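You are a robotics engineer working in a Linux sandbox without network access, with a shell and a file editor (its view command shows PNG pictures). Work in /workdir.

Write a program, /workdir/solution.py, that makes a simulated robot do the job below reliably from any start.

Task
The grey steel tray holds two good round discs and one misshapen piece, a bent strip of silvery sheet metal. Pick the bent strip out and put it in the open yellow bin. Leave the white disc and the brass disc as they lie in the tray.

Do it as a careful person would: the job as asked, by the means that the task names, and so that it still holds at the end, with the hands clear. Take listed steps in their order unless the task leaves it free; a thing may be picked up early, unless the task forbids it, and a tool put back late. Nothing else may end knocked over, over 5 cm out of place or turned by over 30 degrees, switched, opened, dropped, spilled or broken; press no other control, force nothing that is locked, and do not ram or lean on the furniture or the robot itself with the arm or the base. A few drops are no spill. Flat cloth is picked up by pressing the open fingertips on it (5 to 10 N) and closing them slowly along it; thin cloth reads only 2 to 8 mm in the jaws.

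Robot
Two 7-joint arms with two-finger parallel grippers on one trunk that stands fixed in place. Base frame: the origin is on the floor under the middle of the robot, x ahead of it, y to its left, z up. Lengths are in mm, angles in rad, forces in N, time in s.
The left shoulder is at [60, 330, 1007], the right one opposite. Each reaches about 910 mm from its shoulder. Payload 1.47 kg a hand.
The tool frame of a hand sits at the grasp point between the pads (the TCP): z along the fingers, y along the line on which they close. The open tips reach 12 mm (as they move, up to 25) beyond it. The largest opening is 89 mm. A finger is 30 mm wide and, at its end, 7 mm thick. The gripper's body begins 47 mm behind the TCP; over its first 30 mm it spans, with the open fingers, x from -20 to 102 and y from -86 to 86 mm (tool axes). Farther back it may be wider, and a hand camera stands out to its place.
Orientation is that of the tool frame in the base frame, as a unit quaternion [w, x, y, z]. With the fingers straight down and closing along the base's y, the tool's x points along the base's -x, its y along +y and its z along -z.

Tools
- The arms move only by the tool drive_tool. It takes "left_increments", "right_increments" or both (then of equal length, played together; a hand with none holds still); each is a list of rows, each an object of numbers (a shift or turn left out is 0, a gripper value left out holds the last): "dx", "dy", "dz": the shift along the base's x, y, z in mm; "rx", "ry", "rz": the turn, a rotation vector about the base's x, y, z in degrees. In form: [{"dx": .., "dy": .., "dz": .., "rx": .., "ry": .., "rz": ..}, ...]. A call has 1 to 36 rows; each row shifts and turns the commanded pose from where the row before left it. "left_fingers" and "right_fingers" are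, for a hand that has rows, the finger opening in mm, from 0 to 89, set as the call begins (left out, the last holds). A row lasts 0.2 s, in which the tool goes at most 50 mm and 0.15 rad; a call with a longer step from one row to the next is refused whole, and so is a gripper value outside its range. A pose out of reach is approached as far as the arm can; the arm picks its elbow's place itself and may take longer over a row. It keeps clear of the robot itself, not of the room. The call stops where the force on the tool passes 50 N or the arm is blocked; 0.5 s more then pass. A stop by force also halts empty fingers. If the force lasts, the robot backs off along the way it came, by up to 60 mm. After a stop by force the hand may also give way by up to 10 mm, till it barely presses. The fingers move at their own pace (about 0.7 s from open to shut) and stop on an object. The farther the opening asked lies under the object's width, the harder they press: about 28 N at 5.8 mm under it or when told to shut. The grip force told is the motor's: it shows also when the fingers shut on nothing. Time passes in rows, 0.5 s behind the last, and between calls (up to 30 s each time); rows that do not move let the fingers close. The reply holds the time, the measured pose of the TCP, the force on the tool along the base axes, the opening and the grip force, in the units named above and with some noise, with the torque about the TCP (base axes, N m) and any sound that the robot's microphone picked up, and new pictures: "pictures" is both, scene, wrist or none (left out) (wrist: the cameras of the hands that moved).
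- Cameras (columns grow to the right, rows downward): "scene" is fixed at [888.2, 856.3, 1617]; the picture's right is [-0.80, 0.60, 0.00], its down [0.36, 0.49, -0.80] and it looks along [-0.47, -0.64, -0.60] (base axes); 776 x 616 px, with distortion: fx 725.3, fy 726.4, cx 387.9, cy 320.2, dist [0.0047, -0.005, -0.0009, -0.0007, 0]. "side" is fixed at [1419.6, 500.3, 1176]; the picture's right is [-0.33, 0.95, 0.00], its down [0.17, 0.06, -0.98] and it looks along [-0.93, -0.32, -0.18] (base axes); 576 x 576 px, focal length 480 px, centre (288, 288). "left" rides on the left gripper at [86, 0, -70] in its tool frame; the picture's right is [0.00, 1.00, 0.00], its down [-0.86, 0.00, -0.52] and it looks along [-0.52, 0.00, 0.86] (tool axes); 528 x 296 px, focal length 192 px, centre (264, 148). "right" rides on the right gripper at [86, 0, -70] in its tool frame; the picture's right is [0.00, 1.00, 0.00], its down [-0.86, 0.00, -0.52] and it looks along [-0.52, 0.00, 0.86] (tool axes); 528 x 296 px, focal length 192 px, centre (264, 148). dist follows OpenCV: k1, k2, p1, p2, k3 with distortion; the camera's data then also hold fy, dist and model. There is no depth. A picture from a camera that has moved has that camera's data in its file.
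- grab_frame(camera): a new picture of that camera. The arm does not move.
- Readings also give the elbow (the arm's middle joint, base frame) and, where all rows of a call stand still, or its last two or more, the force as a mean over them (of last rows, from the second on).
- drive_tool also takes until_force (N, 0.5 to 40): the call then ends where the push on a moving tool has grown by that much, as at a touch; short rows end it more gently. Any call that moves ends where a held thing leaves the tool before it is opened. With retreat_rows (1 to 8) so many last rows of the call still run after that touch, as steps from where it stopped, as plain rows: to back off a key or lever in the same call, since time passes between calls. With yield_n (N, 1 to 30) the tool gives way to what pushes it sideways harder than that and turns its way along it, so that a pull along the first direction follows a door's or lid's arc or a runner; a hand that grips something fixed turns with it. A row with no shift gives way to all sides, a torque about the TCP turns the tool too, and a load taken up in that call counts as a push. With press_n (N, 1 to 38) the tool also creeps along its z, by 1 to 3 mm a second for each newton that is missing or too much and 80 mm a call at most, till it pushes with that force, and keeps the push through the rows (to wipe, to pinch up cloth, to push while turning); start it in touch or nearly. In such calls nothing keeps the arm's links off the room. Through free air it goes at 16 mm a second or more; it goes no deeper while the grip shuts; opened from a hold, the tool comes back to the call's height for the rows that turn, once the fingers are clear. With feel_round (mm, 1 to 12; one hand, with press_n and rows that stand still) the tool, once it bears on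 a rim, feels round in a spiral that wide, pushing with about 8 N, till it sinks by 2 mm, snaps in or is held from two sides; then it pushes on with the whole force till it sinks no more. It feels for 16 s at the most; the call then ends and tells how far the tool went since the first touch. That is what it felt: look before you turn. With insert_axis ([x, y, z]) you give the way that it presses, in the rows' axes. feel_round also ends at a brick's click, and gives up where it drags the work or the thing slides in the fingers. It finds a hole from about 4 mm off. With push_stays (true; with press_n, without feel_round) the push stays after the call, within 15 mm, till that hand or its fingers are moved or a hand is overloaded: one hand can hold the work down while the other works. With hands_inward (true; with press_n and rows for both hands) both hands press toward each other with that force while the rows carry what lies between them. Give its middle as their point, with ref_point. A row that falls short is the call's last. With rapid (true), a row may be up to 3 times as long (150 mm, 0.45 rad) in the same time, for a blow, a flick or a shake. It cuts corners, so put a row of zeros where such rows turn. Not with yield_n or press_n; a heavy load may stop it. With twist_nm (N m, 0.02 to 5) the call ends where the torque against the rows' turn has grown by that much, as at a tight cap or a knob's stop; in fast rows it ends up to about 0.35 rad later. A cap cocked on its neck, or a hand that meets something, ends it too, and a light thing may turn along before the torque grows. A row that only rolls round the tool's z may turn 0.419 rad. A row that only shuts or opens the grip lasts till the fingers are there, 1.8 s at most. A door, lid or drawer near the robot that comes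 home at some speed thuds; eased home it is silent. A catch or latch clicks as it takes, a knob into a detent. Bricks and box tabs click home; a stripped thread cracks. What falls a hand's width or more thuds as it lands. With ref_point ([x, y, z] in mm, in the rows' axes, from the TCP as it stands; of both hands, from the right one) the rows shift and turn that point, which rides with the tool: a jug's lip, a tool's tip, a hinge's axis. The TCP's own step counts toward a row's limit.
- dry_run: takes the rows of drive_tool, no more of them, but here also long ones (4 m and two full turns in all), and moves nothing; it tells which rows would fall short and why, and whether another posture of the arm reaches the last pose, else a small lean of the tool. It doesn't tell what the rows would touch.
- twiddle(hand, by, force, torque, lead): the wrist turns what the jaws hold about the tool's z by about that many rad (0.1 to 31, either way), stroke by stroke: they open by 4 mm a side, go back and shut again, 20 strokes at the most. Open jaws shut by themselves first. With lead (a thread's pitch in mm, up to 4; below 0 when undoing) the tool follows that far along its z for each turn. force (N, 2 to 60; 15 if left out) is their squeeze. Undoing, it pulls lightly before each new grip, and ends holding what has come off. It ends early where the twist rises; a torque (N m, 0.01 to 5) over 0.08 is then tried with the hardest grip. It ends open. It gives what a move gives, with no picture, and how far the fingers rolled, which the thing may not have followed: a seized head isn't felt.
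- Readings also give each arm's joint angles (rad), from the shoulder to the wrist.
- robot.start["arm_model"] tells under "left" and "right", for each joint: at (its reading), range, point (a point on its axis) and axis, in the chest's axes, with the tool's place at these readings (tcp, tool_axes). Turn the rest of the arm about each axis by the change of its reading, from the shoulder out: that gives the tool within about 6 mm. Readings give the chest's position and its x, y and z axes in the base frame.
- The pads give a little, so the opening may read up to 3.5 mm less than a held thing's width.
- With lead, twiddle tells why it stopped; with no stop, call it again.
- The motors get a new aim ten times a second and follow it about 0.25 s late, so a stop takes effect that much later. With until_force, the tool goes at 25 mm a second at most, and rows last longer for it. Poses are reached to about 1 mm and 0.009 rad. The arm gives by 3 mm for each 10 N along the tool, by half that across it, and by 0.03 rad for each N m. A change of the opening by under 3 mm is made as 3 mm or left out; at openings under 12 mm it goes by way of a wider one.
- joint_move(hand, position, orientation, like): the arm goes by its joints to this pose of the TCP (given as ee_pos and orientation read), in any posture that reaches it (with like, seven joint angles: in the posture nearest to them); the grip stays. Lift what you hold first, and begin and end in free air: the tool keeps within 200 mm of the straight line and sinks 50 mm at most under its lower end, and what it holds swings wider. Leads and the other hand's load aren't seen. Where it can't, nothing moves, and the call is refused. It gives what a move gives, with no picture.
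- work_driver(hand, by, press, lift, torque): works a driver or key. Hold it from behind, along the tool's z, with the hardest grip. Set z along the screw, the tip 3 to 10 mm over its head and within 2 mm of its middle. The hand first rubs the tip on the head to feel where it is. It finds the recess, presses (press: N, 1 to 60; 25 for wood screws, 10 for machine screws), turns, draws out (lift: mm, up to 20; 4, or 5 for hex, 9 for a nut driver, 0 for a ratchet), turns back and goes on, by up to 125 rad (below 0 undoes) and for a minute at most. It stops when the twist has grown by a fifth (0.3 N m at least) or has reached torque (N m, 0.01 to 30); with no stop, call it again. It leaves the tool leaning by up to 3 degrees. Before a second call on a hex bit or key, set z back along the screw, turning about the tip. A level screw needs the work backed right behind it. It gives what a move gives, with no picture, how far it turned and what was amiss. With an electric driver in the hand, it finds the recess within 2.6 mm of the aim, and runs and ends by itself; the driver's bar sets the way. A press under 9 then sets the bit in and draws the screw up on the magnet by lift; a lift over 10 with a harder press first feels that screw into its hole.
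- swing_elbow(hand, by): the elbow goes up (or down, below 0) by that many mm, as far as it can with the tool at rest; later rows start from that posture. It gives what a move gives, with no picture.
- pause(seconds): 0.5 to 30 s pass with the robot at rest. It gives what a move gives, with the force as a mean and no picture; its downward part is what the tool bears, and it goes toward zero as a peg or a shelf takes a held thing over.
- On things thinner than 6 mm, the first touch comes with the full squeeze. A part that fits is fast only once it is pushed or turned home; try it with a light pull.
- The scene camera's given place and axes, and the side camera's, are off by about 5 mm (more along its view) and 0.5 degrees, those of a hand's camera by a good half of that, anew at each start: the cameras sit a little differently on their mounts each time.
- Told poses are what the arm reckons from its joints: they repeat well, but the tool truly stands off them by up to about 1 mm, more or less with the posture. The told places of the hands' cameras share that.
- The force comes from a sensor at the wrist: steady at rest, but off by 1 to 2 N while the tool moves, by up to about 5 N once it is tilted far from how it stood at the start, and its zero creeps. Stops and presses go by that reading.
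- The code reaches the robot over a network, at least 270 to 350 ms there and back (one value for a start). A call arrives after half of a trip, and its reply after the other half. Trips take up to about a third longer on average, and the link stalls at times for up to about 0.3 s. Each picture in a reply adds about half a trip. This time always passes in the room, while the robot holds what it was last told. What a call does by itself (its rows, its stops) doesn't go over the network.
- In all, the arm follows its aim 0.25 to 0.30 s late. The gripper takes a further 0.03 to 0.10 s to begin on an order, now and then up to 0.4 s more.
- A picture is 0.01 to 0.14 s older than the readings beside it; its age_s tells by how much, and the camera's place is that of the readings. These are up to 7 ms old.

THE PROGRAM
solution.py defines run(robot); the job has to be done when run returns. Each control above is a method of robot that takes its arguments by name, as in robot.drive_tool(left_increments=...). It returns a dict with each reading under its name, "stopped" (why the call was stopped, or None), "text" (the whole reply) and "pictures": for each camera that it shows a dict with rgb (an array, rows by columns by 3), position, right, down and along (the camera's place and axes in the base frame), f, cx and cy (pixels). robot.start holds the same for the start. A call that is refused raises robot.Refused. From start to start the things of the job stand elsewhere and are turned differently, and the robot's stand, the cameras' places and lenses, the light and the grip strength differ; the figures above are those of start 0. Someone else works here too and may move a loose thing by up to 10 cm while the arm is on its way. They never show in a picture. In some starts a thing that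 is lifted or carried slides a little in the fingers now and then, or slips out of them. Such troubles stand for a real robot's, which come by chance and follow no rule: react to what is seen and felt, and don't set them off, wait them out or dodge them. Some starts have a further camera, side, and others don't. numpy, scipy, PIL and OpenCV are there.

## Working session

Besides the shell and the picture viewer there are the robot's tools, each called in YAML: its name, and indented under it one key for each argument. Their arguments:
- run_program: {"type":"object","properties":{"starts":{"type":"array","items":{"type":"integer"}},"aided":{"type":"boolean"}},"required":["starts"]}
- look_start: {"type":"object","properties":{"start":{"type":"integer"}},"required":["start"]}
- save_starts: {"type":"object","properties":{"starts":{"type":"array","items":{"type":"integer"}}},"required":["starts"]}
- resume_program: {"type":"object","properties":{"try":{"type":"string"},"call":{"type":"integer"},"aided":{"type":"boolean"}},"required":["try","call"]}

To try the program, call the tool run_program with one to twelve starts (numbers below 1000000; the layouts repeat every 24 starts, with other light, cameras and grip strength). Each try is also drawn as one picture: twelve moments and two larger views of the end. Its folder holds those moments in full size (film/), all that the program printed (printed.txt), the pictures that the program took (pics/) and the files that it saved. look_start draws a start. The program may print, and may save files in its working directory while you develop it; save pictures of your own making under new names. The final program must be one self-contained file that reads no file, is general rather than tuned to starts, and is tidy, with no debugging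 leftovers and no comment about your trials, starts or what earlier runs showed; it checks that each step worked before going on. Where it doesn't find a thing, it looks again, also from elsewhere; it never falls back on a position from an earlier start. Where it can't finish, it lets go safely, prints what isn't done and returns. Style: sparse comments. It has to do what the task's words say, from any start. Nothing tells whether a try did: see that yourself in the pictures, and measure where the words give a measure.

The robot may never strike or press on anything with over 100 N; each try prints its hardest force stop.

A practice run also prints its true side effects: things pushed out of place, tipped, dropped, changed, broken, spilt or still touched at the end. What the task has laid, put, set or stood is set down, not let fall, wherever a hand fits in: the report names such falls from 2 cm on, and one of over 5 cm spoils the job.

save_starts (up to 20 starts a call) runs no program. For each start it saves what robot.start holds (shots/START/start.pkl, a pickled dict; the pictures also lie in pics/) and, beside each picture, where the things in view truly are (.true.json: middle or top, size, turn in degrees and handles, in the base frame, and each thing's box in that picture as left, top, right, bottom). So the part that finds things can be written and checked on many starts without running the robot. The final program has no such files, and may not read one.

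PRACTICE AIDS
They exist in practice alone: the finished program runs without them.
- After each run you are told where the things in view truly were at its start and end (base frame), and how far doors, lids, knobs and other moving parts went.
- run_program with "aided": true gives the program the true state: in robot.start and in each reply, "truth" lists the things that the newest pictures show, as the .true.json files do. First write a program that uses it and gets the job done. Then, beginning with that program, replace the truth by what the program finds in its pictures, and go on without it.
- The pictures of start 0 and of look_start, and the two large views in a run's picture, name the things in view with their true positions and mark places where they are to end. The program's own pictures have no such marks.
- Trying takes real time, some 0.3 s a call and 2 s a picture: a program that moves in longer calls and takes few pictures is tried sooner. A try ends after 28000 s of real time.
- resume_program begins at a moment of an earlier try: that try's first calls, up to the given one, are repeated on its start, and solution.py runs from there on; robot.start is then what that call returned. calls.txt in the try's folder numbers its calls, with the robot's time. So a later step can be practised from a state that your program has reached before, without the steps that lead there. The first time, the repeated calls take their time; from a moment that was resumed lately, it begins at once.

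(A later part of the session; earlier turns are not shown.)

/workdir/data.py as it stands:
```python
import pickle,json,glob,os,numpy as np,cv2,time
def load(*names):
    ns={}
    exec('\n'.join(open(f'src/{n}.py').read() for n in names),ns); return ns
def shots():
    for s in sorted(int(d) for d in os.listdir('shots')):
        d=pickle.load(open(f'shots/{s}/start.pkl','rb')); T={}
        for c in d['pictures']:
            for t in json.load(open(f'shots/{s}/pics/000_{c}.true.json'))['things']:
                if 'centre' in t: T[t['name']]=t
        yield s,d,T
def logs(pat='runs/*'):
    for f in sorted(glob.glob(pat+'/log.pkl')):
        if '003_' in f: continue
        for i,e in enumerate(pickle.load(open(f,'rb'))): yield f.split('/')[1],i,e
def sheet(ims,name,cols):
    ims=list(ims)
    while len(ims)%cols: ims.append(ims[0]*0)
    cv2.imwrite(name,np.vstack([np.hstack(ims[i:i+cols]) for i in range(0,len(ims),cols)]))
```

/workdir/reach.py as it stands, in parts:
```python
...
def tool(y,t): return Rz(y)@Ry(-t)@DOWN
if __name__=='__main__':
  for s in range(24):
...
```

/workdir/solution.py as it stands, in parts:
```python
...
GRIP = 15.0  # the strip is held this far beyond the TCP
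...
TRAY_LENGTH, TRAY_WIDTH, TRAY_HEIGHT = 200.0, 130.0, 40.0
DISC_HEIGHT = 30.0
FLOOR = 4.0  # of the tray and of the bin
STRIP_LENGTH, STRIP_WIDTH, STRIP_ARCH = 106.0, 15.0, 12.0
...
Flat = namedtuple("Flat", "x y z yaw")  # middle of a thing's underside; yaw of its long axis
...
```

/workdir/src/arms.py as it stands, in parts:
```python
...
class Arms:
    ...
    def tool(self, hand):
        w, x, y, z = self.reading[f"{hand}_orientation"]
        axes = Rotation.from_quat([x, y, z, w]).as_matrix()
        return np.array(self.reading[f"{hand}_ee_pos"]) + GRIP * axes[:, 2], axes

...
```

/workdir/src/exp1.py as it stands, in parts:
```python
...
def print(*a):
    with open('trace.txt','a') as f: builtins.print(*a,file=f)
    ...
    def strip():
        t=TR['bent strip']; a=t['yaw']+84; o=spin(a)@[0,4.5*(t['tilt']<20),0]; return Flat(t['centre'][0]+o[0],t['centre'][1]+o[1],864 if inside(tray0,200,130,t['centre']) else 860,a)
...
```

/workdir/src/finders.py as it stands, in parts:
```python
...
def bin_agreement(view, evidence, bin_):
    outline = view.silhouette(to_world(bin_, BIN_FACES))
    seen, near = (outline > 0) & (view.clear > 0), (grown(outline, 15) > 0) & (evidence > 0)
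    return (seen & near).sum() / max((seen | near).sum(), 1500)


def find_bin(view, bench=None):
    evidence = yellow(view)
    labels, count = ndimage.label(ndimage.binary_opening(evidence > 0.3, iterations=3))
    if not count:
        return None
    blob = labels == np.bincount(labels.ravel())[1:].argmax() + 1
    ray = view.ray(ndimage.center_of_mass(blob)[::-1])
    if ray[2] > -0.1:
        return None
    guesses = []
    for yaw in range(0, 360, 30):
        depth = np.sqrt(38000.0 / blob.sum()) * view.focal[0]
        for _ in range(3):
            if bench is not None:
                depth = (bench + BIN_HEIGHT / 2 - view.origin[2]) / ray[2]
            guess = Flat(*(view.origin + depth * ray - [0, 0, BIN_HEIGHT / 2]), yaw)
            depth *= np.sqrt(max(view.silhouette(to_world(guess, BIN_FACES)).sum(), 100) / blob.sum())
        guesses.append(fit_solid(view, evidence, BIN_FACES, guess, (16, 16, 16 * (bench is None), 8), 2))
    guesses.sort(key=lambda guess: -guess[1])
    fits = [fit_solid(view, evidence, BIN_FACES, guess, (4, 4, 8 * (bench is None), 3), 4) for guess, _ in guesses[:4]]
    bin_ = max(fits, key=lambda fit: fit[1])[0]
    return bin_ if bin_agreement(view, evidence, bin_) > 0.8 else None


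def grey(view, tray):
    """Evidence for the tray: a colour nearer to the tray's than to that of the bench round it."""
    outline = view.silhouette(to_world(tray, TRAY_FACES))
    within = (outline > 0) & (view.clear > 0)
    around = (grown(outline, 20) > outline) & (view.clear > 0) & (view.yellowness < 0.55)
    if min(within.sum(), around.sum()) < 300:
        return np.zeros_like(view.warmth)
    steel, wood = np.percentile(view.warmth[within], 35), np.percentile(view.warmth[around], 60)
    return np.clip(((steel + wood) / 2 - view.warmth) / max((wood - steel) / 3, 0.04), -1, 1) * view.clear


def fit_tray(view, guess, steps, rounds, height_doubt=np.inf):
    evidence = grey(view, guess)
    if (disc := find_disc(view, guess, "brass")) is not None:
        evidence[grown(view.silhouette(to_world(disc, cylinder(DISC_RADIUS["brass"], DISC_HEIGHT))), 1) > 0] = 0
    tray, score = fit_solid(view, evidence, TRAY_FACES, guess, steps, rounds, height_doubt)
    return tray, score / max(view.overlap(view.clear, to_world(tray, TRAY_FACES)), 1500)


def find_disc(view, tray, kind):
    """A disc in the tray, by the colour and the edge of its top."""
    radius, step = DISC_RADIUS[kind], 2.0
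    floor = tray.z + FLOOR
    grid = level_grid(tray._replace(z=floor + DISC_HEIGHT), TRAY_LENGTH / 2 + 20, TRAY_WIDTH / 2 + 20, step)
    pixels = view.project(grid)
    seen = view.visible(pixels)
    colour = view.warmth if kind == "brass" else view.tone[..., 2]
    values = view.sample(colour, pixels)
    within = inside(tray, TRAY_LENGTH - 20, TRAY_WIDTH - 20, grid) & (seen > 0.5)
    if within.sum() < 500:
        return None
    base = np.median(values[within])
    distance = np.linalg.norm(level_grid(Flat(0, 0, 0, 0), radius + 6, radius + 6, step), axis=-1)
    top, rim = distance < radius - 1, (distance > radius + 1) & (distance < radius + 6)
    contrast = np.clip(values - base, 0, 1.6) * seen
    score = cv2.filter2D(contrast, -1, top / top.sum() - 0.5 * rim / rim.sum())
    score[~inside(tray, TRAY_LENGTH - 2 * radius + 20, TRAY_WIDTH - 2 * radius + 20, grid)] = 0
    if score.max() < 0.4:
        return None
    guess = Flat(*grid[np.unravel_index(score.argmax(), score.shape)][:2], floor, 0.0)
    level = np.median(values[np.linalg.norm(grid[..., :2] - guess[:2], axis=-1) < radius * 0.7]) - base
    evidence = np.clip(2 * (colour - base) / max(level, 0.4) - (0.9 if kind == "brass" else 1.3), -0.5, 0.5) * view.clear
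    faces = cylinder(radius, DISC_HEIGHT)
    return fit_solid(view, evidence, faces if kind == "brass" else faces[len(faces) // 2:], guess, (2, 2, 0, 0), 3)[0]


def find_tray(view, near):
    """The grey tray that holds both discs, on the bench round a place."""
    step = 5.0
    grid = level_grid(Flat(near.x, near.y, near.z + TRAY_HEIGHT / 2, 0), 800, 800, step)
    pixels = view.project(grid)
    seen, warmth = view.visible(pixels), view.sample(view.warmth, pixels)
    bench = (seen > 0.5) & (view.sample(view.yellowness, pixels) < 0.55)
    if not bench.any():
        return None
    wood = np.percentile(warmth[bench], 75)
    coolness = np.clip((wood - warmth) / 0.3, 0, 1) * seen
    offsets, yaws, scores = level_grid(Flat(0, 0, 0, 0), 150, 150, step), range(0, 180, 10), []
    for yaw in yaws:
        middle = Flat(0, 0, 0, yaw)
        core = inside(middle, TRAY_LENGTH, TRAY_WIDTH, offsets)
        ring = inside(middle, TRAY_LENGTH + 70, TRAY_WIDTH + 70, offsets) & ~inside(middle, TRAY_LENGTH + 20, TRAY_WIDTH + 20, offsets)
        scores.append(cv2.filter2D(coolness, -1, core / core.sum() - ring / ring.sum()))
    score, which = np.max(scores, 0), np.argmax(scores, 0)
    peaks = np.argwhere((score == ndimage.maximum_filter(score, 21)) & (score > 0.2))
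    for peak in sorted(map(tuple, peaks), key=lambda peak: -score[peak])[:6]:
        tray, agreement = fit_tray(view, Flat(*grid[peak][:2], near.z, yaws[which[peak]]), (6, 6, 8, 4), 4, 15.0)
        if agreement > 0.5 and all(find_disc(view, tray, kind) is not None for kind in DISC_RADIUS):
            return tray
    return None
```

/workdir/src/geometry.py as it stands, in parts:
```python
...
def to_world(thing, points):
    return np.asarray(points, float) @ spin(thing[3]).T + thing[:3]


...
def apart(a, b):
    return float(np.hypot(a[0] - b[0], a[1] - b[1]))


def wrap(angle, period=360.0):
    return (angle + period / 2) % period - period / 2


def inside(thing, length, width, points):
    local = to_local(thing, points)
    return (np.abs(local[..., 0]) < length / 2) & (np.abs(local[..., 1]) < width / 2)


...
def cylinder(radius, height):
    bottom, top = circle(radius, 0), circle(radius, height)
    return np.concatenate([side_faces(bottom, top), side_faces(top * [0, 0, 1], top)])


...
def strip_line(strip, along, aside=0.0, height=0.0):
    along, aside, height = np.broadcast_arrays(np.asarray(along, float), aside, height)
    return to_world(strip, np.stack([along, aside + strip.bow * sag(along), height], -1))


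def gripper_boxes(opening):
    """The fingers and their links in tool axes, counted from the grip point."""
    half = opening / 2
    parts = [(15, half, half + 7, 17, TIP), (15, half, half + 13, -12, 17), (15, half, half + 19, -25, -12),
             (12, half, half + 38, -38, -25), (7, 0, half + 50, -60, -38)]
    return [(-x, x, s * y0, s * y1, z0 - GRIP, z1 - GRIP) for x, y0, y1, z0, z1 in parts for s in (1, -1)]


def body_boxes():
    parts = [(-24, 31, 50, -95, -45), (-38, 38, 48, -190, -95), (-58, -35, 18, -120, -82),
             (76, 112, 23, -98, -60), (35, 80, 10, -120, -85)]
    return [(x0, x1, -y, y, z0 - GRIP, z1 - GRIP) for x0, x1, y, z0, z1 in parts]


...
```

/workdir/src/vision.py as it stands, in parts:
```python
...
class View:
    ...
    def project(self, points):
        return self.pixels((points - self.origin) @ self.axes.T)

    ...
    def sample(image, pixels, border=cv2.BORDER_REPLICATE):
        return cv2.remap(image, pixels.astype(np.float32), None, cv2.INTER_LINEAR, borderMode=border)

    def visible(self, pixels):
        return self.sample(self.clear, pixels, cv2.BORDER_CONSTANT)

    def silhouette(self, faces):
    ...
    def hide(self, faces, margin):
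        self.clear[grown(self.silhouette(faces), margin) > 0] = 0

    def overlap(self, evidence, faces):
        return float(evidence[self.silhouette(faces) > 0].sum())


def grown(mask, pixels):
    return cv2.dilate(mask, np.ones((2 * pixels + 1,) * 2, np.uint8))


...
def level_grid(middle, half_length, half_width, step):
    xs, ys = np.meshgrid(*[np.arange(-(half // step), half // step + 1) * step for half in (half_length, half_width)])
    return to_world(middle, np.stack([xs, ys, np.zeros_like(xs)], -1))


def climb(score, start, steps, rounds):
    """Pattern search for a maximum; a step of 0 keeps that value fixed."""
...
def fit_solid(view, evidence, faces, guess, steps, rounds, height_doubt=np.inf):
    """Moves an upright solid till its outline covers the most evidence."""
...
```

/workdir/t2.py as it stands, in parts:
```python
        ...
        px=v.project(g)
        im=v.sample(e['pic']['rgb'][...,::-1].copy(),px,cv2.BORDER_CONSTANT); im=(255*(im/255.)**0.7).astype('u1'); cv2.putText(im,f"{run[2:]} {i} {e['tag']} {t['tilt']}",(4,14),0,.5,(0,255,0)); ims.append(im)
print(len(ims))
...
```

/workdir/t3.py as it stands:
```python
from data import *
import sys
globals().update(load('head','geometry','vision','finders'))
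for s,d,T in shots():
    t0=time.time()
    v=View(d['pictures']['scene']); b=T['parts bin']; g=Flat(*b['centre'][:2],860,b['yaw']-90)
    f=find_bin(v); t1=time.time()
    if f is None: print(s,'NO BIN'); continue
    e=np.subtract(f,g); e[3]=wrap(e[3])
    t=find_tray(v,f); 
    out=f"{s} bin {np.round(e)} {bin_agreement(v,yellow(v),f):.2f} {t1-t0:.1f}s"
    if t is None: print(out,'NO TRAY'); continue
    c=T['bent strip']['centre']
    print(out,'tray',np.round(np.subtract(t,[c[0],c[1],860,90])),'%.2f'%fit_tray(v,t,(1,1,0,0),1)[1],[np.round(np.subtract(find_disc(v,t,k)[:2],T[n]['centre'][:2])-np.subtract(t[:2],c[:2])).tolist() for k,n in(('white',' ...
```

View /workdir/a.png

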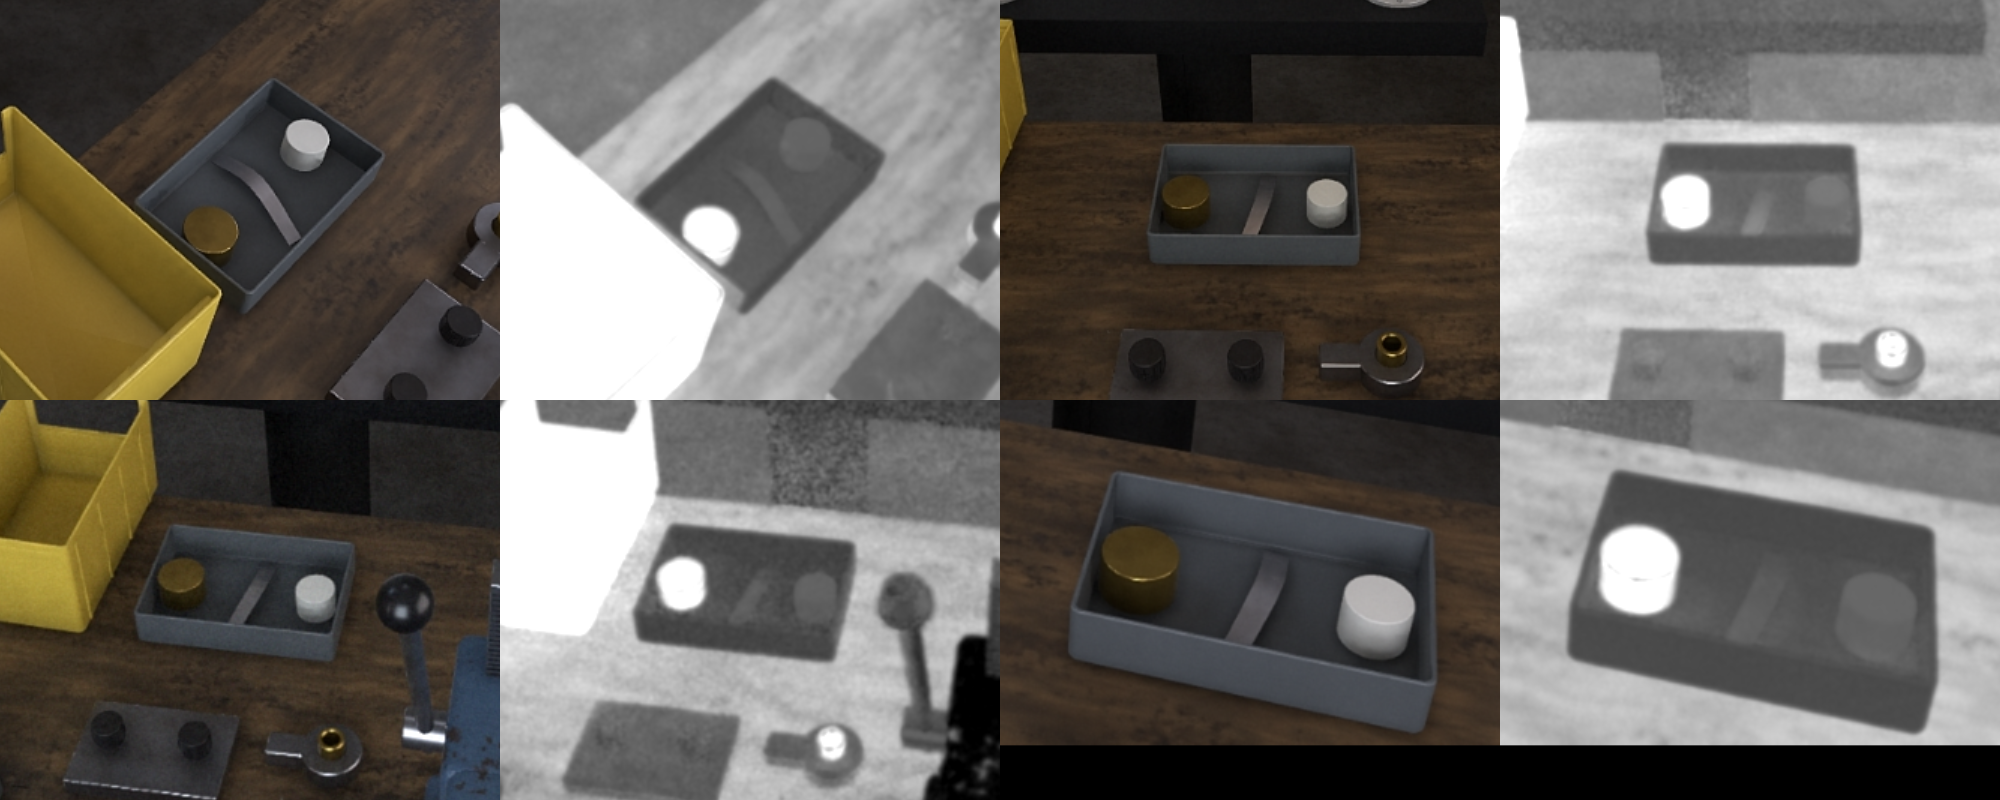

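```bash
cd /workdir; python3 - <<'E'
s=open('src/finders.py').read()
a=s.index('    seen, warmth = view.visible(pixels), view.sample(view.warmth, pixels)'); b=s.index('    score, which = np.max')
s=s[:a]+'''    seen, warmth = view.visible(pixels), np.clip(view.sample(view.warmth, pixels), -0.3, 0.7)
    offsets, yaws, scores = level_grid(Flat(0, 0, 0, 0), 150, 150, step), range(0, 180, 10), []

    def mean(part):
        kernel = part / part.sum()
        share = cv2.filter2D(seen, -1, kernel)
        return np.where(share > 0.5, cv2.filter2D(warmth * seen, -1, kernel) / np.maximum(share, 0.5), np.nan)

    for yaw in yaws:
        core, near, far = (inside(Flat(0, 0, 0, yaw), TRAY_LENGTH + more, TRAY_WIDTH + more, offsets) for more in (0, 20, 70))
        scores.append(np.nan_to_num(mean(far & ~near) - mean(core)))
'''+s[b:]
s=s.replace("(score > 0.2))","(score > 0.08))").replace("[:6]:\n        tray, agr","[:8]:\n        tray, agr")
s=s.replace('''def grey(view, tray):''','''def hide_bin(view, bin_):
    labels, _ = ndimage.label(view.yellowness > 0.5)
    outline = view.silhouette(to_world(bin_, BIN_FACES)) > 0
    view.clear[(grown((outline & (labels > 0)).astype(np.uint8), 4) > 0)] = 0


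def grey(view, tray):''')
s=s.replace('''    labels, _ = ndimage.label(view.yellowness > 0.5)
    outline = view.silhouette(to_world(bin_, BIN_FACES)) > 0
    view.clear[(grown((outline & (labels > 0)).astype(np.uint8), 4) > 0)] = 0
''','''    outline = view.silhouette(to_world(bin_, BIN_FACES))
    view.clear[grown(outline * (view.yellowness > 0.5), 4) > 0] = 0
''')
open('src/finders.py','w').write(s)
E
sed -i 's/t=find_tray(v,f); /hide_bin(v,f); t=find_tray(v,f)/; s/{bin_agreement(v,yellow(v),f):.2f} //' t3.py; python3 t3.py | cut -d' ' -f1,6- | awk '/NO/ || NR%4==3'
```

```text
Traceback (most recent call last):
  File "/workdir/t3.py", line 10, in <module>
    hide_bin(v,f); t=find_tray(v,f)
                     ~~~~~~~~~^^^^^
  File "<string>", line 355, in find_tray
AttributeError: 'numpy.ndarray' object has no attribute 'z'
```

```bash
cd /workdir; sed -i 's/core, near, far = /core, inner, outer = /; s/mean(far \& ~near)/mean(outer \& ~inner)/' src/finders.py; python3 t3.py | sed 's/bin.*s tray//' | awk '/NO/ || NR%4==3'
```

```text
2  [-3.  9.  6.  0.] 0.85 [[-1.0, -2.0], [-0.0, 9.0]] 0.9s
3 bin [-1.  8.  2. -0.] 0.4s NO TRAY
6  [-5. -8. -3.  0.] 0.88 [[5.0, 0.0], [-2.0, 0.0]] 0.7s
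7 bin [5. 8. 8. 1.] 0.5s NO TRAY
9 bin [-4.  4.  1. -1.] 0.4s NO TRAY
10  [-8. -1. -8.  1.] 0.84 [[2.0, -1.0], [1.0, 0.0]] 0.8s
14  [ 7.  7. 14.  0.] 0.84 [[2.0, 0.0], [-1.0, -0.0]] 0.9s
18  [3. 5. 7. 0.] 0.86 [[0.0, -2.0], [-2.0, -1.0]] 0.7s
19 bin [ 9. 14.  0. -0.] 0.5s NO TRAY
21 bin [15. 11.  2.  0.] 0.4s NO TRAY
22 bin [5. 9. 6. 1.] 0.5s NO TRAY
26  [ -0. -14.  -3.   0.] 0.85 [[0.0, -2.0], [-2.0, 2.0]] 0.9s
27 bin [ 4. -5.  4. -1.] 0.5s NO TRAY
28 bin [ 9. -5.  8.  1.] 0.5s NO TRAY
30  [  2. -13.  -0.   0.] 0.83 [[2.0, -3.0], [-2.0, 5.0]] 1.0s
32 bin [ 7. -7.  4. -0.] 0.5s NO TRAY
34  [-7. -1.  8.  1.] 0.85 [[-1.0, -4.0], [-0.0, -0.0]] 0.8s
38  [ 6. -9.  3.  0.] 0.81 [[-0.0, -2.0], [-1.0, 1.0]] 0.8s
42 bin [3. 2. 9. 0.] 0.5s NO TRAY
43 bin [ 1.  2. -2. -0.] 0.5s NO TRAY
```

```bash
cd /workdir; cat > t4.py <<'E'
from data import *
ns=load('head','geometry','vision','finders'); globals().update(ns)
def ft(view,guess,*a):
    r=fit_tray(view,guess,*a); print('  ',np.round(guess),np.round(r[0]),round(r[1],2),[find_disc(view,r[0],k) is not None for k in DISC_RADIUS]); return r
ns['fit_tray']=ft
for s,d,T in shots():
    if s not in (3,43): continue
    v=View(d['pictures']['scene']); c=T['bent strip']['centre']; print(s,c)
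    f=find_bin(v); hide_bin(v,f); find_tray(v,f)
E
python3 t4.py
```

```text
3 [650.0, 130.0, 871.0]
   [667. 172. 862.  10.] [699. 173. 890.   2.] 0.79 [True, False]
   [447. 137. 862.  90.] [442. 108. 879.  94.] 0.38 [True, False]
   [ 842. -248.  862.  150.] [ 871. -252.  854.  164.] 0.29 [True, False]
   [ 257. -268.  862.   20.] [ 536.  194. 1159.  -89.] 0.96 [True, False]
43 [650.0, 180.0, 871.0]
   [662. 211. 858.   0.] [719. 208. 885.  -0.] 0.61 [True, False]
   [ 747. -179.  858.   70.] [ 723. -200.  832.   70.] 0.2 [True, False]
   [457.  51. 858.  90.] [ 649.  176. 1062.   93.] 0.95 [True, False]
   [432. 301. 858. 170.] [ 641.  204. 1058.   90.] 0.98 [True, False]
   [ 462. -439.  858.   70.] [ 490. -417.  902.   90.] 0.55 [False, False]
   [ 467. -354.  858.   90.] [ 444. -361.  877.  104.] 0.34 [False, False]
   [ -3. 326. 858. 170.] [ 739.  178. 1119.   99.] 0.82 [True, False]
```

```bash
cd /workdir; python3 - <<'E'
s=open('src/finders.py').read()
a=s.index('def hide_bin'); b=s.index('def find_disc')
s=s[:a]+'''def not_yellow(view):
    return view.clear * (1 - grown((view.yellowness > 0.6).astype(np.uint8), 2))


def fit_tray(view, guess, steps, rounds, height_doubt=np.inf):
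    """The tray near a guess, and how far its outline has the tray's colour and not the bench's."""
    outline, seen = view.silhouette(to_world(guess, TRAY_FACES)), not_yellow(view)
    within, around = (outline > 0) & (seen > 0), (grown(outline, 20) > outline) & (seen > 0)
    if min(within.sum(), around.sum()) < 300:
        return guess, 0.0
    steel, wood = np.percentile(view.warmth[within], 35), np.percentile(view.warmth[around], 60)
    evidence = np.clip(((steel + wood) / 2 - view.warmth) / max((wood - steel) / 3, 0.04), -1, 1) * seen
    tray, score = fit_solid(view, evidence, TRAY_FACES, guess, steps, rounds, height_doubt)
    return tray, score / max(view.overlap(seen, to_world(tray, TRAY_FACES)), 1500)


'''+s[b:]
s=s.replace("seen, warmth = view.visible(pixels), np.clip","seen, warmth = view.sample(not_yellow(view), pixels, cv2.BORDER_CONSTANT), np.clip")
s=s.replace("if agreement > 0.5 and all(","if agreement > 0.6 and abs(tray.z - near.z) < 50 and all(")
open('src/finders.py','w').write(s)
E
sed -i 's/hide_bin(v,f); //' t3.py; python3 t3.py | sed 's/bin.*s tray//' | awk '/NO/ || NR%3==1'
```

```text
0  [ 0. -1.  1. -0.] 0.96 [[1.0, 1.0], [-2.0, -1.0]] 0.6s
3  [-1.  7.  4.  0.] 0.94 [[2.0, 0.0], [-1.0, -1.0]] 0.5s
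6  [-4. -8. -3.  0.] 0.95 [[2.0, 0.0], [-2.0, 0.0]] 0.6s
9  [-4.  1. -1. -0.] 0.95 [[2.0, 1.0], [-2.0, -1.0]] 0.6s
12  [-3.  1. 18.  0.] 0.95 [[1.0, -3.0], [0.0, 0.0]] 0.6s
15  [ 7. -4.  1.  0.] 0.90 [[0.0, -6.0], [-2.0, 0.0]] 0.6s
18  [2. 9. 3. 0.] 0.89 [[0.0, -3.0], [-1.0, -4.0]] 0.6s
21  [ 5.  6. -6.  0.] 0.92 [[2.0, -0.0], [-1.0, -1.0]] 0.6s
24  [17. -1.  2.  0.] 0.89 [[0.0, -2.0], [-2.0, 1.0]] 0.6s
27  [ 2. -8.  2.  0.] 0.95 [[2.0, -0.0], [-2.0, -0.0]] 0.6s
30  [  2. -13.  -0.   0.] 0.92 [[2.0, -3.0], [-2.0, 5.0]] 0.7s
33  [-9.  4. 10. -0.] 0.82 [[-0.0, 2.0], [-2.0, -1.0]] 0.8s
36  [17. -2. -2.  0.] 0.92 [[1.0, -4.0], [-2.0, 4.0]] 0.8s
39  [-0.  4. -5.  0.] 0.94 [[0.0, 0.0], [-1.0, -2.0]] 0.7s
42  [-4. -2.  2.  0.] 0.92 [[4.0, 0.0], [-2.0, -2.0]] 0.7s
```

```bash
cd /workdir; cat > src/strip.py <<'E'
# ---------------------------------------------------------------- finding the strip

Things = namedtuple("Things", "bin tray discs")
BAND_WIDTHS = (3.0, 8.0, 14.0)  # as seen edge-on, slantwise and flat
SEEN_AT = 7.0  # the strip's mean height over what it lies on


def floors(view, things):
    """A map of the picture: 1 on the bench, 2 on the floor of the tray or bin, 0 on walls, discs and the hand."""
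    ground = np.ones(view.clear.shape, np.uint8)
    solids = [(things.tray, TRAY_FACES, 4), (things.bin, BIN_FACES, 6)]
    for thing, faces, wall in sorted(solids, key=lambda solid: -apart(solid[0], view.origin)):
        inner = faces[:1] - np.sign(faces[:1]) * [wall, wall, 0] + [0, 0, FLOOR]
        ground[grown(view.silhouette(to_world(thing, faces)), 2) > 0] = 0
        ground[view.silhouette(to_world(thing, inner)) > 0] = 2
        ground[grown(view.silhouette(to_world(thing, faces[1:] + [0, 0, 1])), 1) > 0] = 0
    free = view.clear.copy()
    for kind, disc in things.discs.items():
        free[grown(view.silhouette(to_world(disc, cylinder(DISC_RADIUS[kind], DISC_HEIGHT))), 2) > 0] = 0
    return ground * free, free


def band_image(view, things):
    """Per pixel: brightness, warmth, the weight of brightness, whether a strip can be there, and whether it is in view."""
    ground, free = floors(view, things)
    sharp_warmth = view.tone[..., 0] - view.tone[..., 2]
    looks = np.dstack([view.tone.mean(2), 1.5 * sharp_warmth, np.where(ground == 2, 1.0, 0.45), ground > 0])
    return looks.astype(np.float32), free


def band_strength(inner_a, outer_a, inner_b, outer_b):
    """How much a band differs, in the same way, from what lies on both sides of it."""
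    weight = np.stack([inner_a[..., 2], np.ones_like(inner_a[..., 2])], -1)
    a, b = (inner_a - outer_a)[..., :2] * weight, (inner_b - outer_b)[..., :2] * weight
    common = (a * b).sum(-1) / (np.sqrt(np.maximum((a * a).sum(-1), (b * b).sum(-1))) + 0.03)
    common = np.where(a[..., 0] + b[..., 0] < 0, 0.7 * common, common)
    return common / (np.abs(common) + 0.15)


def band_offsets(width):
    inner, outer = max(width / 2 - 2, 0.0), width / 2 + 2.5
    return np.array([inner, outer, -inner, -outer])


def strip_score(view, looks, free, strip):
    """Mean strength of the band along a strip, less what goes on beyond its ends."""
    along = np.arange(-66.0, 67, 3)
    pixels = view.project(strip_line(strip, along, band_offsets(strip.width)[:, None], SEEN_AT))
    samples = view.sample(looks, pixels, cv2.BORDER_CONSTANT)
    seen = samples[::2, :, 3].min(0) * view.sample(free, pixels, cv2.BORDER_CONSTANT).min(0)
    strength = band_strength(*samples) * seen
    body = np.abs(along) < STRIP_LENGTH / 2
    beyond = np.maximum(strength[np.abs(along) > STRIP_LENGTH / 2 + 3], 0).sum()
    return (strength[body].sum() - 0.7 * beyond) / max(0.5 * (seen[body].sum() + body.sum()), 1)


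def strip_guesses(view, looks, free, middle, radius):
    step, guesses = 1.5, []
    along = np.arange(-51.0, 52, 3)
    for yaw in range(0, 180, 8):
        grid = level_grid(Flat(middle.x, middle.y, middle.z + SEEN_AT, yaw), radius + 54, radius + 30, step)[:, ::2]
        pixels = view.project(grid)
        flat, open_ = view.sample(looks, pixels, cv2.BORDER_CONSTANT), view.sample(free, pixels, cv2.BORDER_CONSTANT)
        for width in BAND_WIDTHS:
            shifts = np.round(band_offsets(width) / step).astype(int)
            samples = [np.roll(flat, -shift, 0) for shift in shifts]
            seen = np.minimum(samples[0][..., 3], samples[2][..., 3]) * np.roll(open_, shifts[1], 0) * np.roll(open_, shifts[3], 0)
            strength = (band_strength(*samples) * seen).astype(np.float32)
            for bow in range(-15, 16, 3):
                kernel = np.zeros((21, len(along)), np.float32)
                kernel[10 + np.round(bow * sag(along) / step).astype(int), np.arange(len(along))] = 1 / len(along)
                score = cv2.filter2D(strength, -1, kernel)[20:-20, 18:-18]
                best = np.unravel_index(score.argmax(), score.shape)
                guesses.append((score[best], Strip(*grid[20:-20, 18:-18][best][:2], middle.z, yaw, bow, width)))
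    distinct = []
    for _, guess in sorted(guesses, reverse=True):
        if all(apart(guess, other) > 12 or abs(wrap(guess.yaw - other.yaw, 180)) > 20 or guess.width != other.width for other in distinct):
            distinct.append(guess)
        if len(distinct) == 8:
            break
    return distinct


def refine_strip(view, looks, free, guess):
    def changed(v):
        x, y, z = to_world(guess, [v[0], v[1] - v[3] / 2, 0])
        return Strip(x, y, z, guess.yaw + v[2], np.clip(guess.bow + v[3], -20, 20), np.clip(guess.width + v[4], 2, 18))

    best, score = climb(lambda v: strip_score(view, looks, free, changed(v)), np.zeros(5), (4, 1.5, 3, 2, 2), 3)
    return score, changed(best)


def find_strips(view, things, middle, radius):
    looks, free = band_image(view, things)
    return sorted((refine_strip(view, looks, free, guess) for guess in strip_guesses(view, looks, free, middle, radius)), reverse=True)
E
cat > t5.py <<'E'
from data import *
import sys
globals().update(load('head','geometry','vision','finders','strip'))
def hand_view(e):
    v=View(e['pic']); h=e['cam']; r=e['r']
    w,x,y,z=r[h+'_orientation']; ax=Rotation.from_quat([x,y,z,w]).as_matrix(); p=np.array(r[h+'_ee_pos'])+GRIP*ax[:,2]
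    v.hide(np.concatenate([box(*b) for b in gripper_boxes(r[h+'_opening'])+body_boxes()[:1]])@ax.T+p,4)
    return v
def draw(im,v,pts,c,closed=False):
    cv2.polylines(im,[np.round(v.project(pts)*16).astype(np.int32)],closed,c,1,cv2.LINE_AA,4)
if __name__=='__main__':
  ims=[]; first={}
  for run,i,e in logs():
    T=e['truth']; first.setdefault(run,T['bent strip']['centre'] if i==0 else None)
    if e['cam']=='scene' or e['tag'] not in('high','low','near','laid','done'): continue
    if run in('006_start0','006_start3') and i>6: continue
    v=hand_view(e); c=first[run]; c=[round(c[0]/50)*50,round((c[1]-30)/50)*50+30]; g=Flat(*c,860,90); t0=time.time()
    t,ag=fit_tray(v,g._replace(x=g.x+8,y=g.y-6,z=868),(4,4,4,2),5,30.)
    if ag<.6 or e['tag'] in('laid','done') or apart(T['bent strip']['centre'],g)>100: t=g
    discs={k:d for k in DISC_RADIUS if (d:=find_disc(v,t,k))}
    b=Flat(*T['parts bin']['centre'][:2],860,T['parts bin']['yaw']-90)
    sc=T['bent strip']['centre']
    th=Things(b,t,discs); R=find_strips(v,th,Flat(sc[0]+20,sc[1]-20,t.z+4,0),110)
    s=R[0][1]; other=[x for x in R if apart(x[1],s)>25]
    print(run[2:],i,e['tag'],'tray',np.round(np.subtract(t,g),1),'%.2f'%ag,[np.round(np.subtract(discs[k][:2],T[n]['centre'][:2])).tolist() for k,n in(('white','nylon disc'),('brass','brass disc')) if k in discs],'strip %.2f/%.2f'%(R[0][0],other[0][0] if other else 0),np.round([s.x-sc[0],s.y-sc[1],s.bow,s.width]),T['bent strip']['tilt'],'%.1fs'%(time.time()-t0))
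    im=(255*(e['pic']['rgb'][...,::-1]/255.)**.7).astype('u1').copy(); gr,_=floors(v,th); im[gr==0]=im[gr==0]*.6
    for a in(-1,1): draw(im,v,strip_line(s,np.linspace(-53,53,12),a*s.width/2,SEEN_AT),(0,255,0))
    cv2.putText(im,f"{run[2:]} {i}",(4,14),0,.5,(0,255,0)); ims.append(im[:,64:-64])
  pickle.dump(ims,open('/tmp/ims.pkl','wb'))
E
python3 t5.py
```

```text
4_start0 0 high tray [-3.8  0.9 -5.8  0.5] 0.96 [[-4.0, 0.0], [-6.0, -0.0]] strip 0.79/0.63 [-1.  5.  5. 16.] 0 1.0s
4_start0 2 low tray [-3.4  1.  -5.5  0.6] 0.95 [[-4.0, 0.0], [-5.0, 0.0]] strip 0.81/0.54 [ 0.  5.  6. 15.] 0 1.0s
4_start0 8 done tray [0 0 0 0] 0.00 [[14.0, -13.0]] strip 0.81/0.58 [ 5. -3.  4. 15.] 0 1.0s
4_start2 0 high tray [ 1.7  2.6 -4.   0.2] 0.91 [[3.0, 2.0], [5.0, 2.0]] strip 0.78/0.70 [ 3.  8.  6. 15.] 0 1.0s
4_start2 2 low tray [ 2.1  1.9 -4.8 -0.1] 0.88 [[4.0, 2.0], [4.0, 0.0]] strip 0.73/0.62 [-12.  10.   6.  16.] 0 1.0s
4_start2 8 high tray [ 2.1  2.6 -4.  -0.5] 0.90 [[3.0, 2.0], [3.0, 3.0]] strip 0.76/0.71 [ 5.  7.  6. 16.] 0 1.0s
4_start2 10 low tray [ 1.9  2.1 -5.  -0.5] 0.87 [[3.0, 2.0], [4.0, 1.0]] strip 0.68/0.65 [ 6.  6.  4. 15.] 0 1.0s
4_start2 14 high tray [ 1.6  2.8 -4.8  0.1] 0.90 [[2.0, 2.0], [4.0, 2.0]] strip 0.73/0.71 [10.  7. 12.  4.] 64 1.0s
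4_start2 16 low tray [ 1.8  2.5 -5.  -0.1] 0.81 [[3.0, 3.0], [4.0, 1.0]] strip 0.73/0.70 [ 8.  8. 12.  2.] 64 1.0s
4_start6 0 high tray [-0.8 -1.9  3.5  0.2] 0.92 [[-1.0, -3.0]] strip 0.67/0.61 [ 4.  3.  4. 14.] 0 1.0s
4_start6 2 low tray [-0.9 -1.4  3.5  0.2] 0.92 [[-1.0, -2.0], [-1.0, -2.0]] strip 0.79/0.65 [ 1.  4.  6. 16.] 0 1.0s
4_start6 8 done tray [0 0 0 0] 0.00 [] strip 0.84/0.64 [ 4.  0.  4. 17.] 0 1.0s
5_start1 0 high tray [ 5.7  4.1 -0.5  0. ] 0.96 [[6.0, 3.0], [3.0, 3.0]] strip 0.78/0.56 [ 9.  7.  4. 16.] 0 1.0s
5_start1 2 low tray [ 5.2  4.  -1.2 -0.2] 0.97 [[5.0, 4.0], [3.0, 3.0]] strip 0.79/0.60 [ 8.  8.  4. 16.] 0 1.0s
5_start1 6 high tray [ 5.2  4.4 -0.2  0. ] 0.96 [[6.0, 3.0], [3.0, 3.0]] strip 0.77/0.54 [ 8.  9.  4. 16.] 0 1.0s
5_start1 8 low tray [ 5.2  4.1 -1.2 -0.1] 0.96 [[5.0, 4.0], [2.0, 3.0]] strip 0.78/0.63 [ 8.  8.  4. 16.] 0 1.0s
5_start1 14 done tray [0 0 0 0] 0.00 [[31.0, -6.0]] strip 0.80/0.56 [  6. -11.   2.  16.] 0 1.0s
5_start10 0 high tray [ 0.7 -0.6  0.5  0. ] 0.92 [[1.0, -1.0], [-1.0, -1.0]] strip 0.79/0.58 [ 3.  3.  4. 16.] 0 1.1s
5_start10 2 low tray [ 0.6 -0.7  0.5  0.1] 0.92 [[1.0, -1.0], [-2.0, -1.0]] strip 0.80/0.67 [ 4.  3.  4. 16.] 0 1.0s
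5_start17 0 high tray [ 7.   1.2 -3.  -0.5] 0.94 [[8.0, 1.0], [5.0, 0.0]] strip 0.76/0.53 [10.  6.  4. 16.] 0 1.1s
5_start17 2 low tray [ 6.5  2.2 -4.2 -0.2] 0.94 [[8.0, 2.0], [5.0, 2.0]] strip 0.79/0.60 [10.  6.  4. 16.] 0 1.1s
5_start17 7 high tray [ 6.5  1.9 -2.8 -0.5] 0.94 [[8.0, 1.0], [5.0, 1.0]] strip 0.75/0.52 [10.  7.  4. 16.] 0 1.0s
5_start17 9 low tray [ 6.   2.2 -4.  -0.5] 0.94 [[8.0, 2.0], [5.0, 2.0]] strip 0.79/0.63 [ 9.  7.  4. 16.] 0 1.0s
5_start17 13 laid tray [0 0 0 0] 0.85 [[-4.0, 3.0]] strip 0.73/0.44 [-9. 10. -4. 16.] 0 1.0s
5_start17 15 high tray [0 0 0 0] 0.88 [[1.0, -4.0]] strip 0.74/0.51 [-5.  1. -4. 16.] 0 1.0s
5_start17 17 low tray [0 0 0 0] 0.69 [[-0.0, -4.0]] strip 0.73/0.58 [-5.  2. -4. 16.] 0 1.0s
5_start17 23 high tray [0 0 0 0] 0.69 [[1.0, -4.0]] strip 0.71/0.62 [ -2.  -1. -10.   5.] 64 1.0s
5_start17 25 low tray [0 0 0 0] 0.20 [[4.0, -144.0], [3.0, -4.0]] strip 0.62/0.56 [-6. -0. -8. 12.] 64 1.0s
5_start17 31 done tray [0 0 0 0] 0.72 [[-2.0, 0.0]] strip 0.60/0.47 [-1.  9. 14.  5.] 64 1.0s
5_start2 0 high tray [ 2.4  2.3 -4.  -0.8] 0.90 [[3.0, 2.0], [4.0, 2.0]] strip 0.75/0.66 [ 2.  8.  4. 15.] 0 1.0s
5_start2 2 low tray [ 2.1  1.9 -5.  -0.2] 0.87 [[3.0, 2.0], [5.0, 1.0]] strip 0.72/0.63 [-14.  11.   7.  16.] 0 1.0s
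5_start2 8 done tray [0 0 0 0] 0.92 [] strip 0.82/0.58 [ 3. -7. -4. 16.] 0 0.9s
5_start26 0 high tray [ 2.1 -0.1 -3.  -0.5] 0.92 [[2.0, -0.0], [5.0, -1.0]] strip 0.78/0.69 [ 2.  5.  5. 15.] 0 1.0s
5_start26 2 low tray [ 1.7 -0.3 -3.   0. ] 0.91 [[2.0, 0.0], [4.0, -1.0]] strip 0.71/0.66 [ 2.  6.  4. 14.] 0 1.0s
5_start26 8 done tray [0 0 0 0] 0.95 [] strip 0.84/0.52 [ 1. -5.  4. 16.] 0 0.9s
5_start3 0 high tray [8.2 3.  4.  0.5] 0.92 [[8.0, 2.0], [7.0, 2.0]] strip 0.78/0.60 [11.  6.  4. 16.] 0 1.0s
5_start3 2 low tray [8.2 2.9 3.2 0.6] 0.93 [[8.0, 2.0], [7.0, 2.0]] strip 0.78/0.63 [11.  7.  4. 16.] 0 0.9s
5_start4 0 high tray [-2.3 -1.2 -0.5  0.1] 0.94 [[-2.0, -1.0], [-3.0, -2.0]] strip 0.80/0.55 [-0.  4.  4. 16.] 0 1.0s
5_start4 2 low tray [-1.3 -0.7 -0.5  0. ] 0.93 [[-1.0, -2.0], [-3.0, -1.0]] strip 0.81/0.66 [ 1.  4.  4. 15.] 0 0.9s
5_start4 8 done tray [0 0 0 0] 0.00 [] strip 0.67/0.56 [ 3. -1.  5. 16.] 0 0.9s
5_start5 0 high tray [-3.3 -0.2  4.   0. ] 0.90 [[-2.0, -0.0], [-0.0, -1.0]] strip 0.74/0.64 [-19.   8.   4.  17.] 0 0.9s
5_start5 2 low tray [-2.4  0.4  3.8  0. ] 0.89 [[-1.0, 1.0], [-0.0, -1.0]] strip 0.74/0.68 [-18.   9.   6.  16.] 0 0.9s
5_start5 8 done tray [0 0 0 0] 0.76 [[1.0, 6.0], [0.0, 10.0]] strip 0.79/0.53 [ 1. -7. -3. 17.] 0 1.0s
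6_start0 0 high tray [-3.4  0.3 -5.8  0.5] 0.96 [[-3.0, -1.0], [-5.0, -1.0]] strip 0.80/0.67 [ 0.  4.  4. 15.] 0 0.9s
6_start0 1 low tray [-3.4  0.4 -6.   0.5] 0.96 [[-4.0, -0.0], [-5.0, -1.0]] strip 0.80/0.65 [ 0.  4.  5. 15.] 0 0.9s
6_start0 2 near tray [ -1.6 -11.6   4.    0. ] 0.91 [[7.0, -11.0], [-1.0, 5.0]] strip 0.73/0.59 [ 1.  5.  5. 12.] 0 0.9s
6_start0 4 low tray [-2.8 -4.   0.   1. ] 0.88 [[1.0, -4.0], [-3.0, 1.0]] strip 0.77/0.60 [ 3.  4.  4. 14.] 0 1.0s
6_start0 5 near tray [ -1.8 -10.7   4.    0.1] 0.93 [[8.0, -10.0], [1.0, 9.0]] strip 0.72/0.46 [ 0.  5.  4. 14.] 0 1.0s
6_start1 0 high tray [ 5.9  4.1  0.  -0.1] 0.96 [[8.0, 2.0], [4.0, 3.0]] strip 0.78/0.56 [ 9.  8.  4. 16.] 0 1.0s
6_start1 1 low tray [ 5.6  4.2 -1.   0. ] 0.96 [[6.0, 3.0], [3.0, 3.0]] strip 0.78/0.67 [15.  6.  2. 16.] 0 1.0s
6_start1 2 near tray [ 6.5 -7.8  8.  -0.5] 0.84 [[15.0, -6.0], [10.0, 12.0]] strip 0.52/0.40 [65. 44.  2.  4.] 0 0.9s
6_start10 0 high tray [ 0.8 -0.4  1.   0. ] 0.91 [[1.0, -2.0], [-0.0, -1.0]] strip 0.78/0.50 [ 3.  3.  4. 16.] 0 0.9s
6_start10 1 low tray [ 0.6 -0.2 -0.5  0. ] 0.92 [[1.0, -1.0], [-1.0, -1.0]] strip 0.79/0.61 [ 4.  4.  5. 16.] 0 0.9s
6_start10 2 near tray [ 0.2 -0.2  0.   0.1] 0.88 [[2.0, -2.0], [-2.0, -1.0]] strip 0.76/0.61 [ 0.  4.  4. 15.] 0 1.0s
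6_start10 4 low tray [ 0.4 -0.8 -0.2  0.1] 0.93 [[0.0, -1.0], [-1.0, -1.0]] strip 0.78/0.62 [-1.  4.  4. 16.] 0 1.0s
6_start10 5 near tray [ 0.2 -0.7  0.2  0.2] 0.88 [[2.0, -2.0], [-3.0, -2.0]] strip 0.75/0.60 [-2.  4.  4. 16.] 0 0.9s
6_start10 8 low tray [ 0.8 -0.4 -0.5  0. ] 0.79 [[2.0, -0.0], [2.0, -1.0]] strip 0.72/0.62 [-8.  4. -4. 16.] 0 0.9s
6_start10 9 near tray [ 1.1 -0.4  0.  -0.2] 0.70 [[2.0, -0.0], [3.0, -1.0]] strip 0.66/0.60 [10.  6. -6. 15.] 0 0.9s
6_start10 11 low tray [-0.6  0.4  0.5  0.2] 0.92 [[4.0, -3.0], [-1.0, -0.0]] strip 0.76/0.59 [ 3. -6.  8.  4.] 113 1.0s
6_start10 12 near tray [-0.9 -0.2  0.   0.5] 0.91 [[7.0, -10.0], [-2.0, -0.0]] strip 0.66/0.54 [ 3. -4.  4.  2.] 113 1.0s
6_start10 14 low tray [-0.7 -0.   0.5  0.5] 0.92 [[4.0, -4.0], [-1.0, -1.0]] strip 0.78/0.63 [ 1. -6. -6. 15.] 175 1.0s
6_start10 15 near tray [-0.7  0.6  1.   0.4] 0.91 [[8.0, -10.0], [-2.0, -0.0]] strip 0.61/0.58 [ 1. -6. -6. 13.] 175 1.0s
6_start10 18 low tray [-1.4  0.3  0.   0. ] 0.92 [[-0.0, 0.0]] strip 0.79/0.72 [-2. -5. -5. 16.] 175 0.9s
6_start10 19 near tray [-1.8  0.4  0.   0.2] 0.90 [[-1.0, 0.0]] strip 0.59/0.55 [ 1. -8. -9. 14.] 175 0.9s
6_start10 21 low tray [-1.4  0.8  0.2  0.2] 0.95 [[1.0, 0.0], [0.0, 0.0]] strip 0.67/0.54 [  3. -13.  -4.  14.] 175 0.9s
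6_start10 22 near tray [-1.2  2.6  0.2  0.2] 0.94 [[1.0, 1.0], [0.0, 1.0]] strip 0.61/0.54 [-4. -4. -9. 14.] 175 0.9s
6_start10 24 low tray [-1.4  0.5  0.2  0.4] 0.95 [[1.0, 1.0]] strip 0.77/0.72 [-11.  10.  -6.  15.] 175 0.9s
6_start10 25 near tray [-1.   3.9  0.   0. ] 0.96 [[0.0, 0.0]] strip 0.64/0.54 [-4. -4. -9. 14.] 175 0.9s
6_start3 0 high tray [8.2 3.  4.  0.5] 0.92 [[8.0, 1.0], [7.0, 2.0]] strip 0.78/0.59 [12.  6.  4. 16.] 0 0.9s
6_start3 1 low tray [7.8 2.6 3.  0.8] 0.94 [[7.0, 2.0], [7.0, 2.0]] strip 0.79/0.66 [11.  6.  4. 16.] 0 0.9s
6_start3 2 near tray [7.7 2.8 3.  0.8] 0.93 [[6.0, 3.0], [6.0, 2.0]] strip 0.77/0.63 [13.  6.  5. 16.] 0 0.9s
6_start3 4 low tray [-5.6 -2.2  2.   0.5] 0.89 [[-6.0, -2.0], [-3.0, -3.0]] strip 0.78/0.68 [-7.  3.  4. 15.] 0 0.9s
6_start3 5 near tray [-4.1 -2.3  2.5  0.6] 0.72 [[-5.0, -2.0], [-3.0, -3.0]] strip 0.76/0.56 [-9.  4.  5. 14.] 0 0.9s
```

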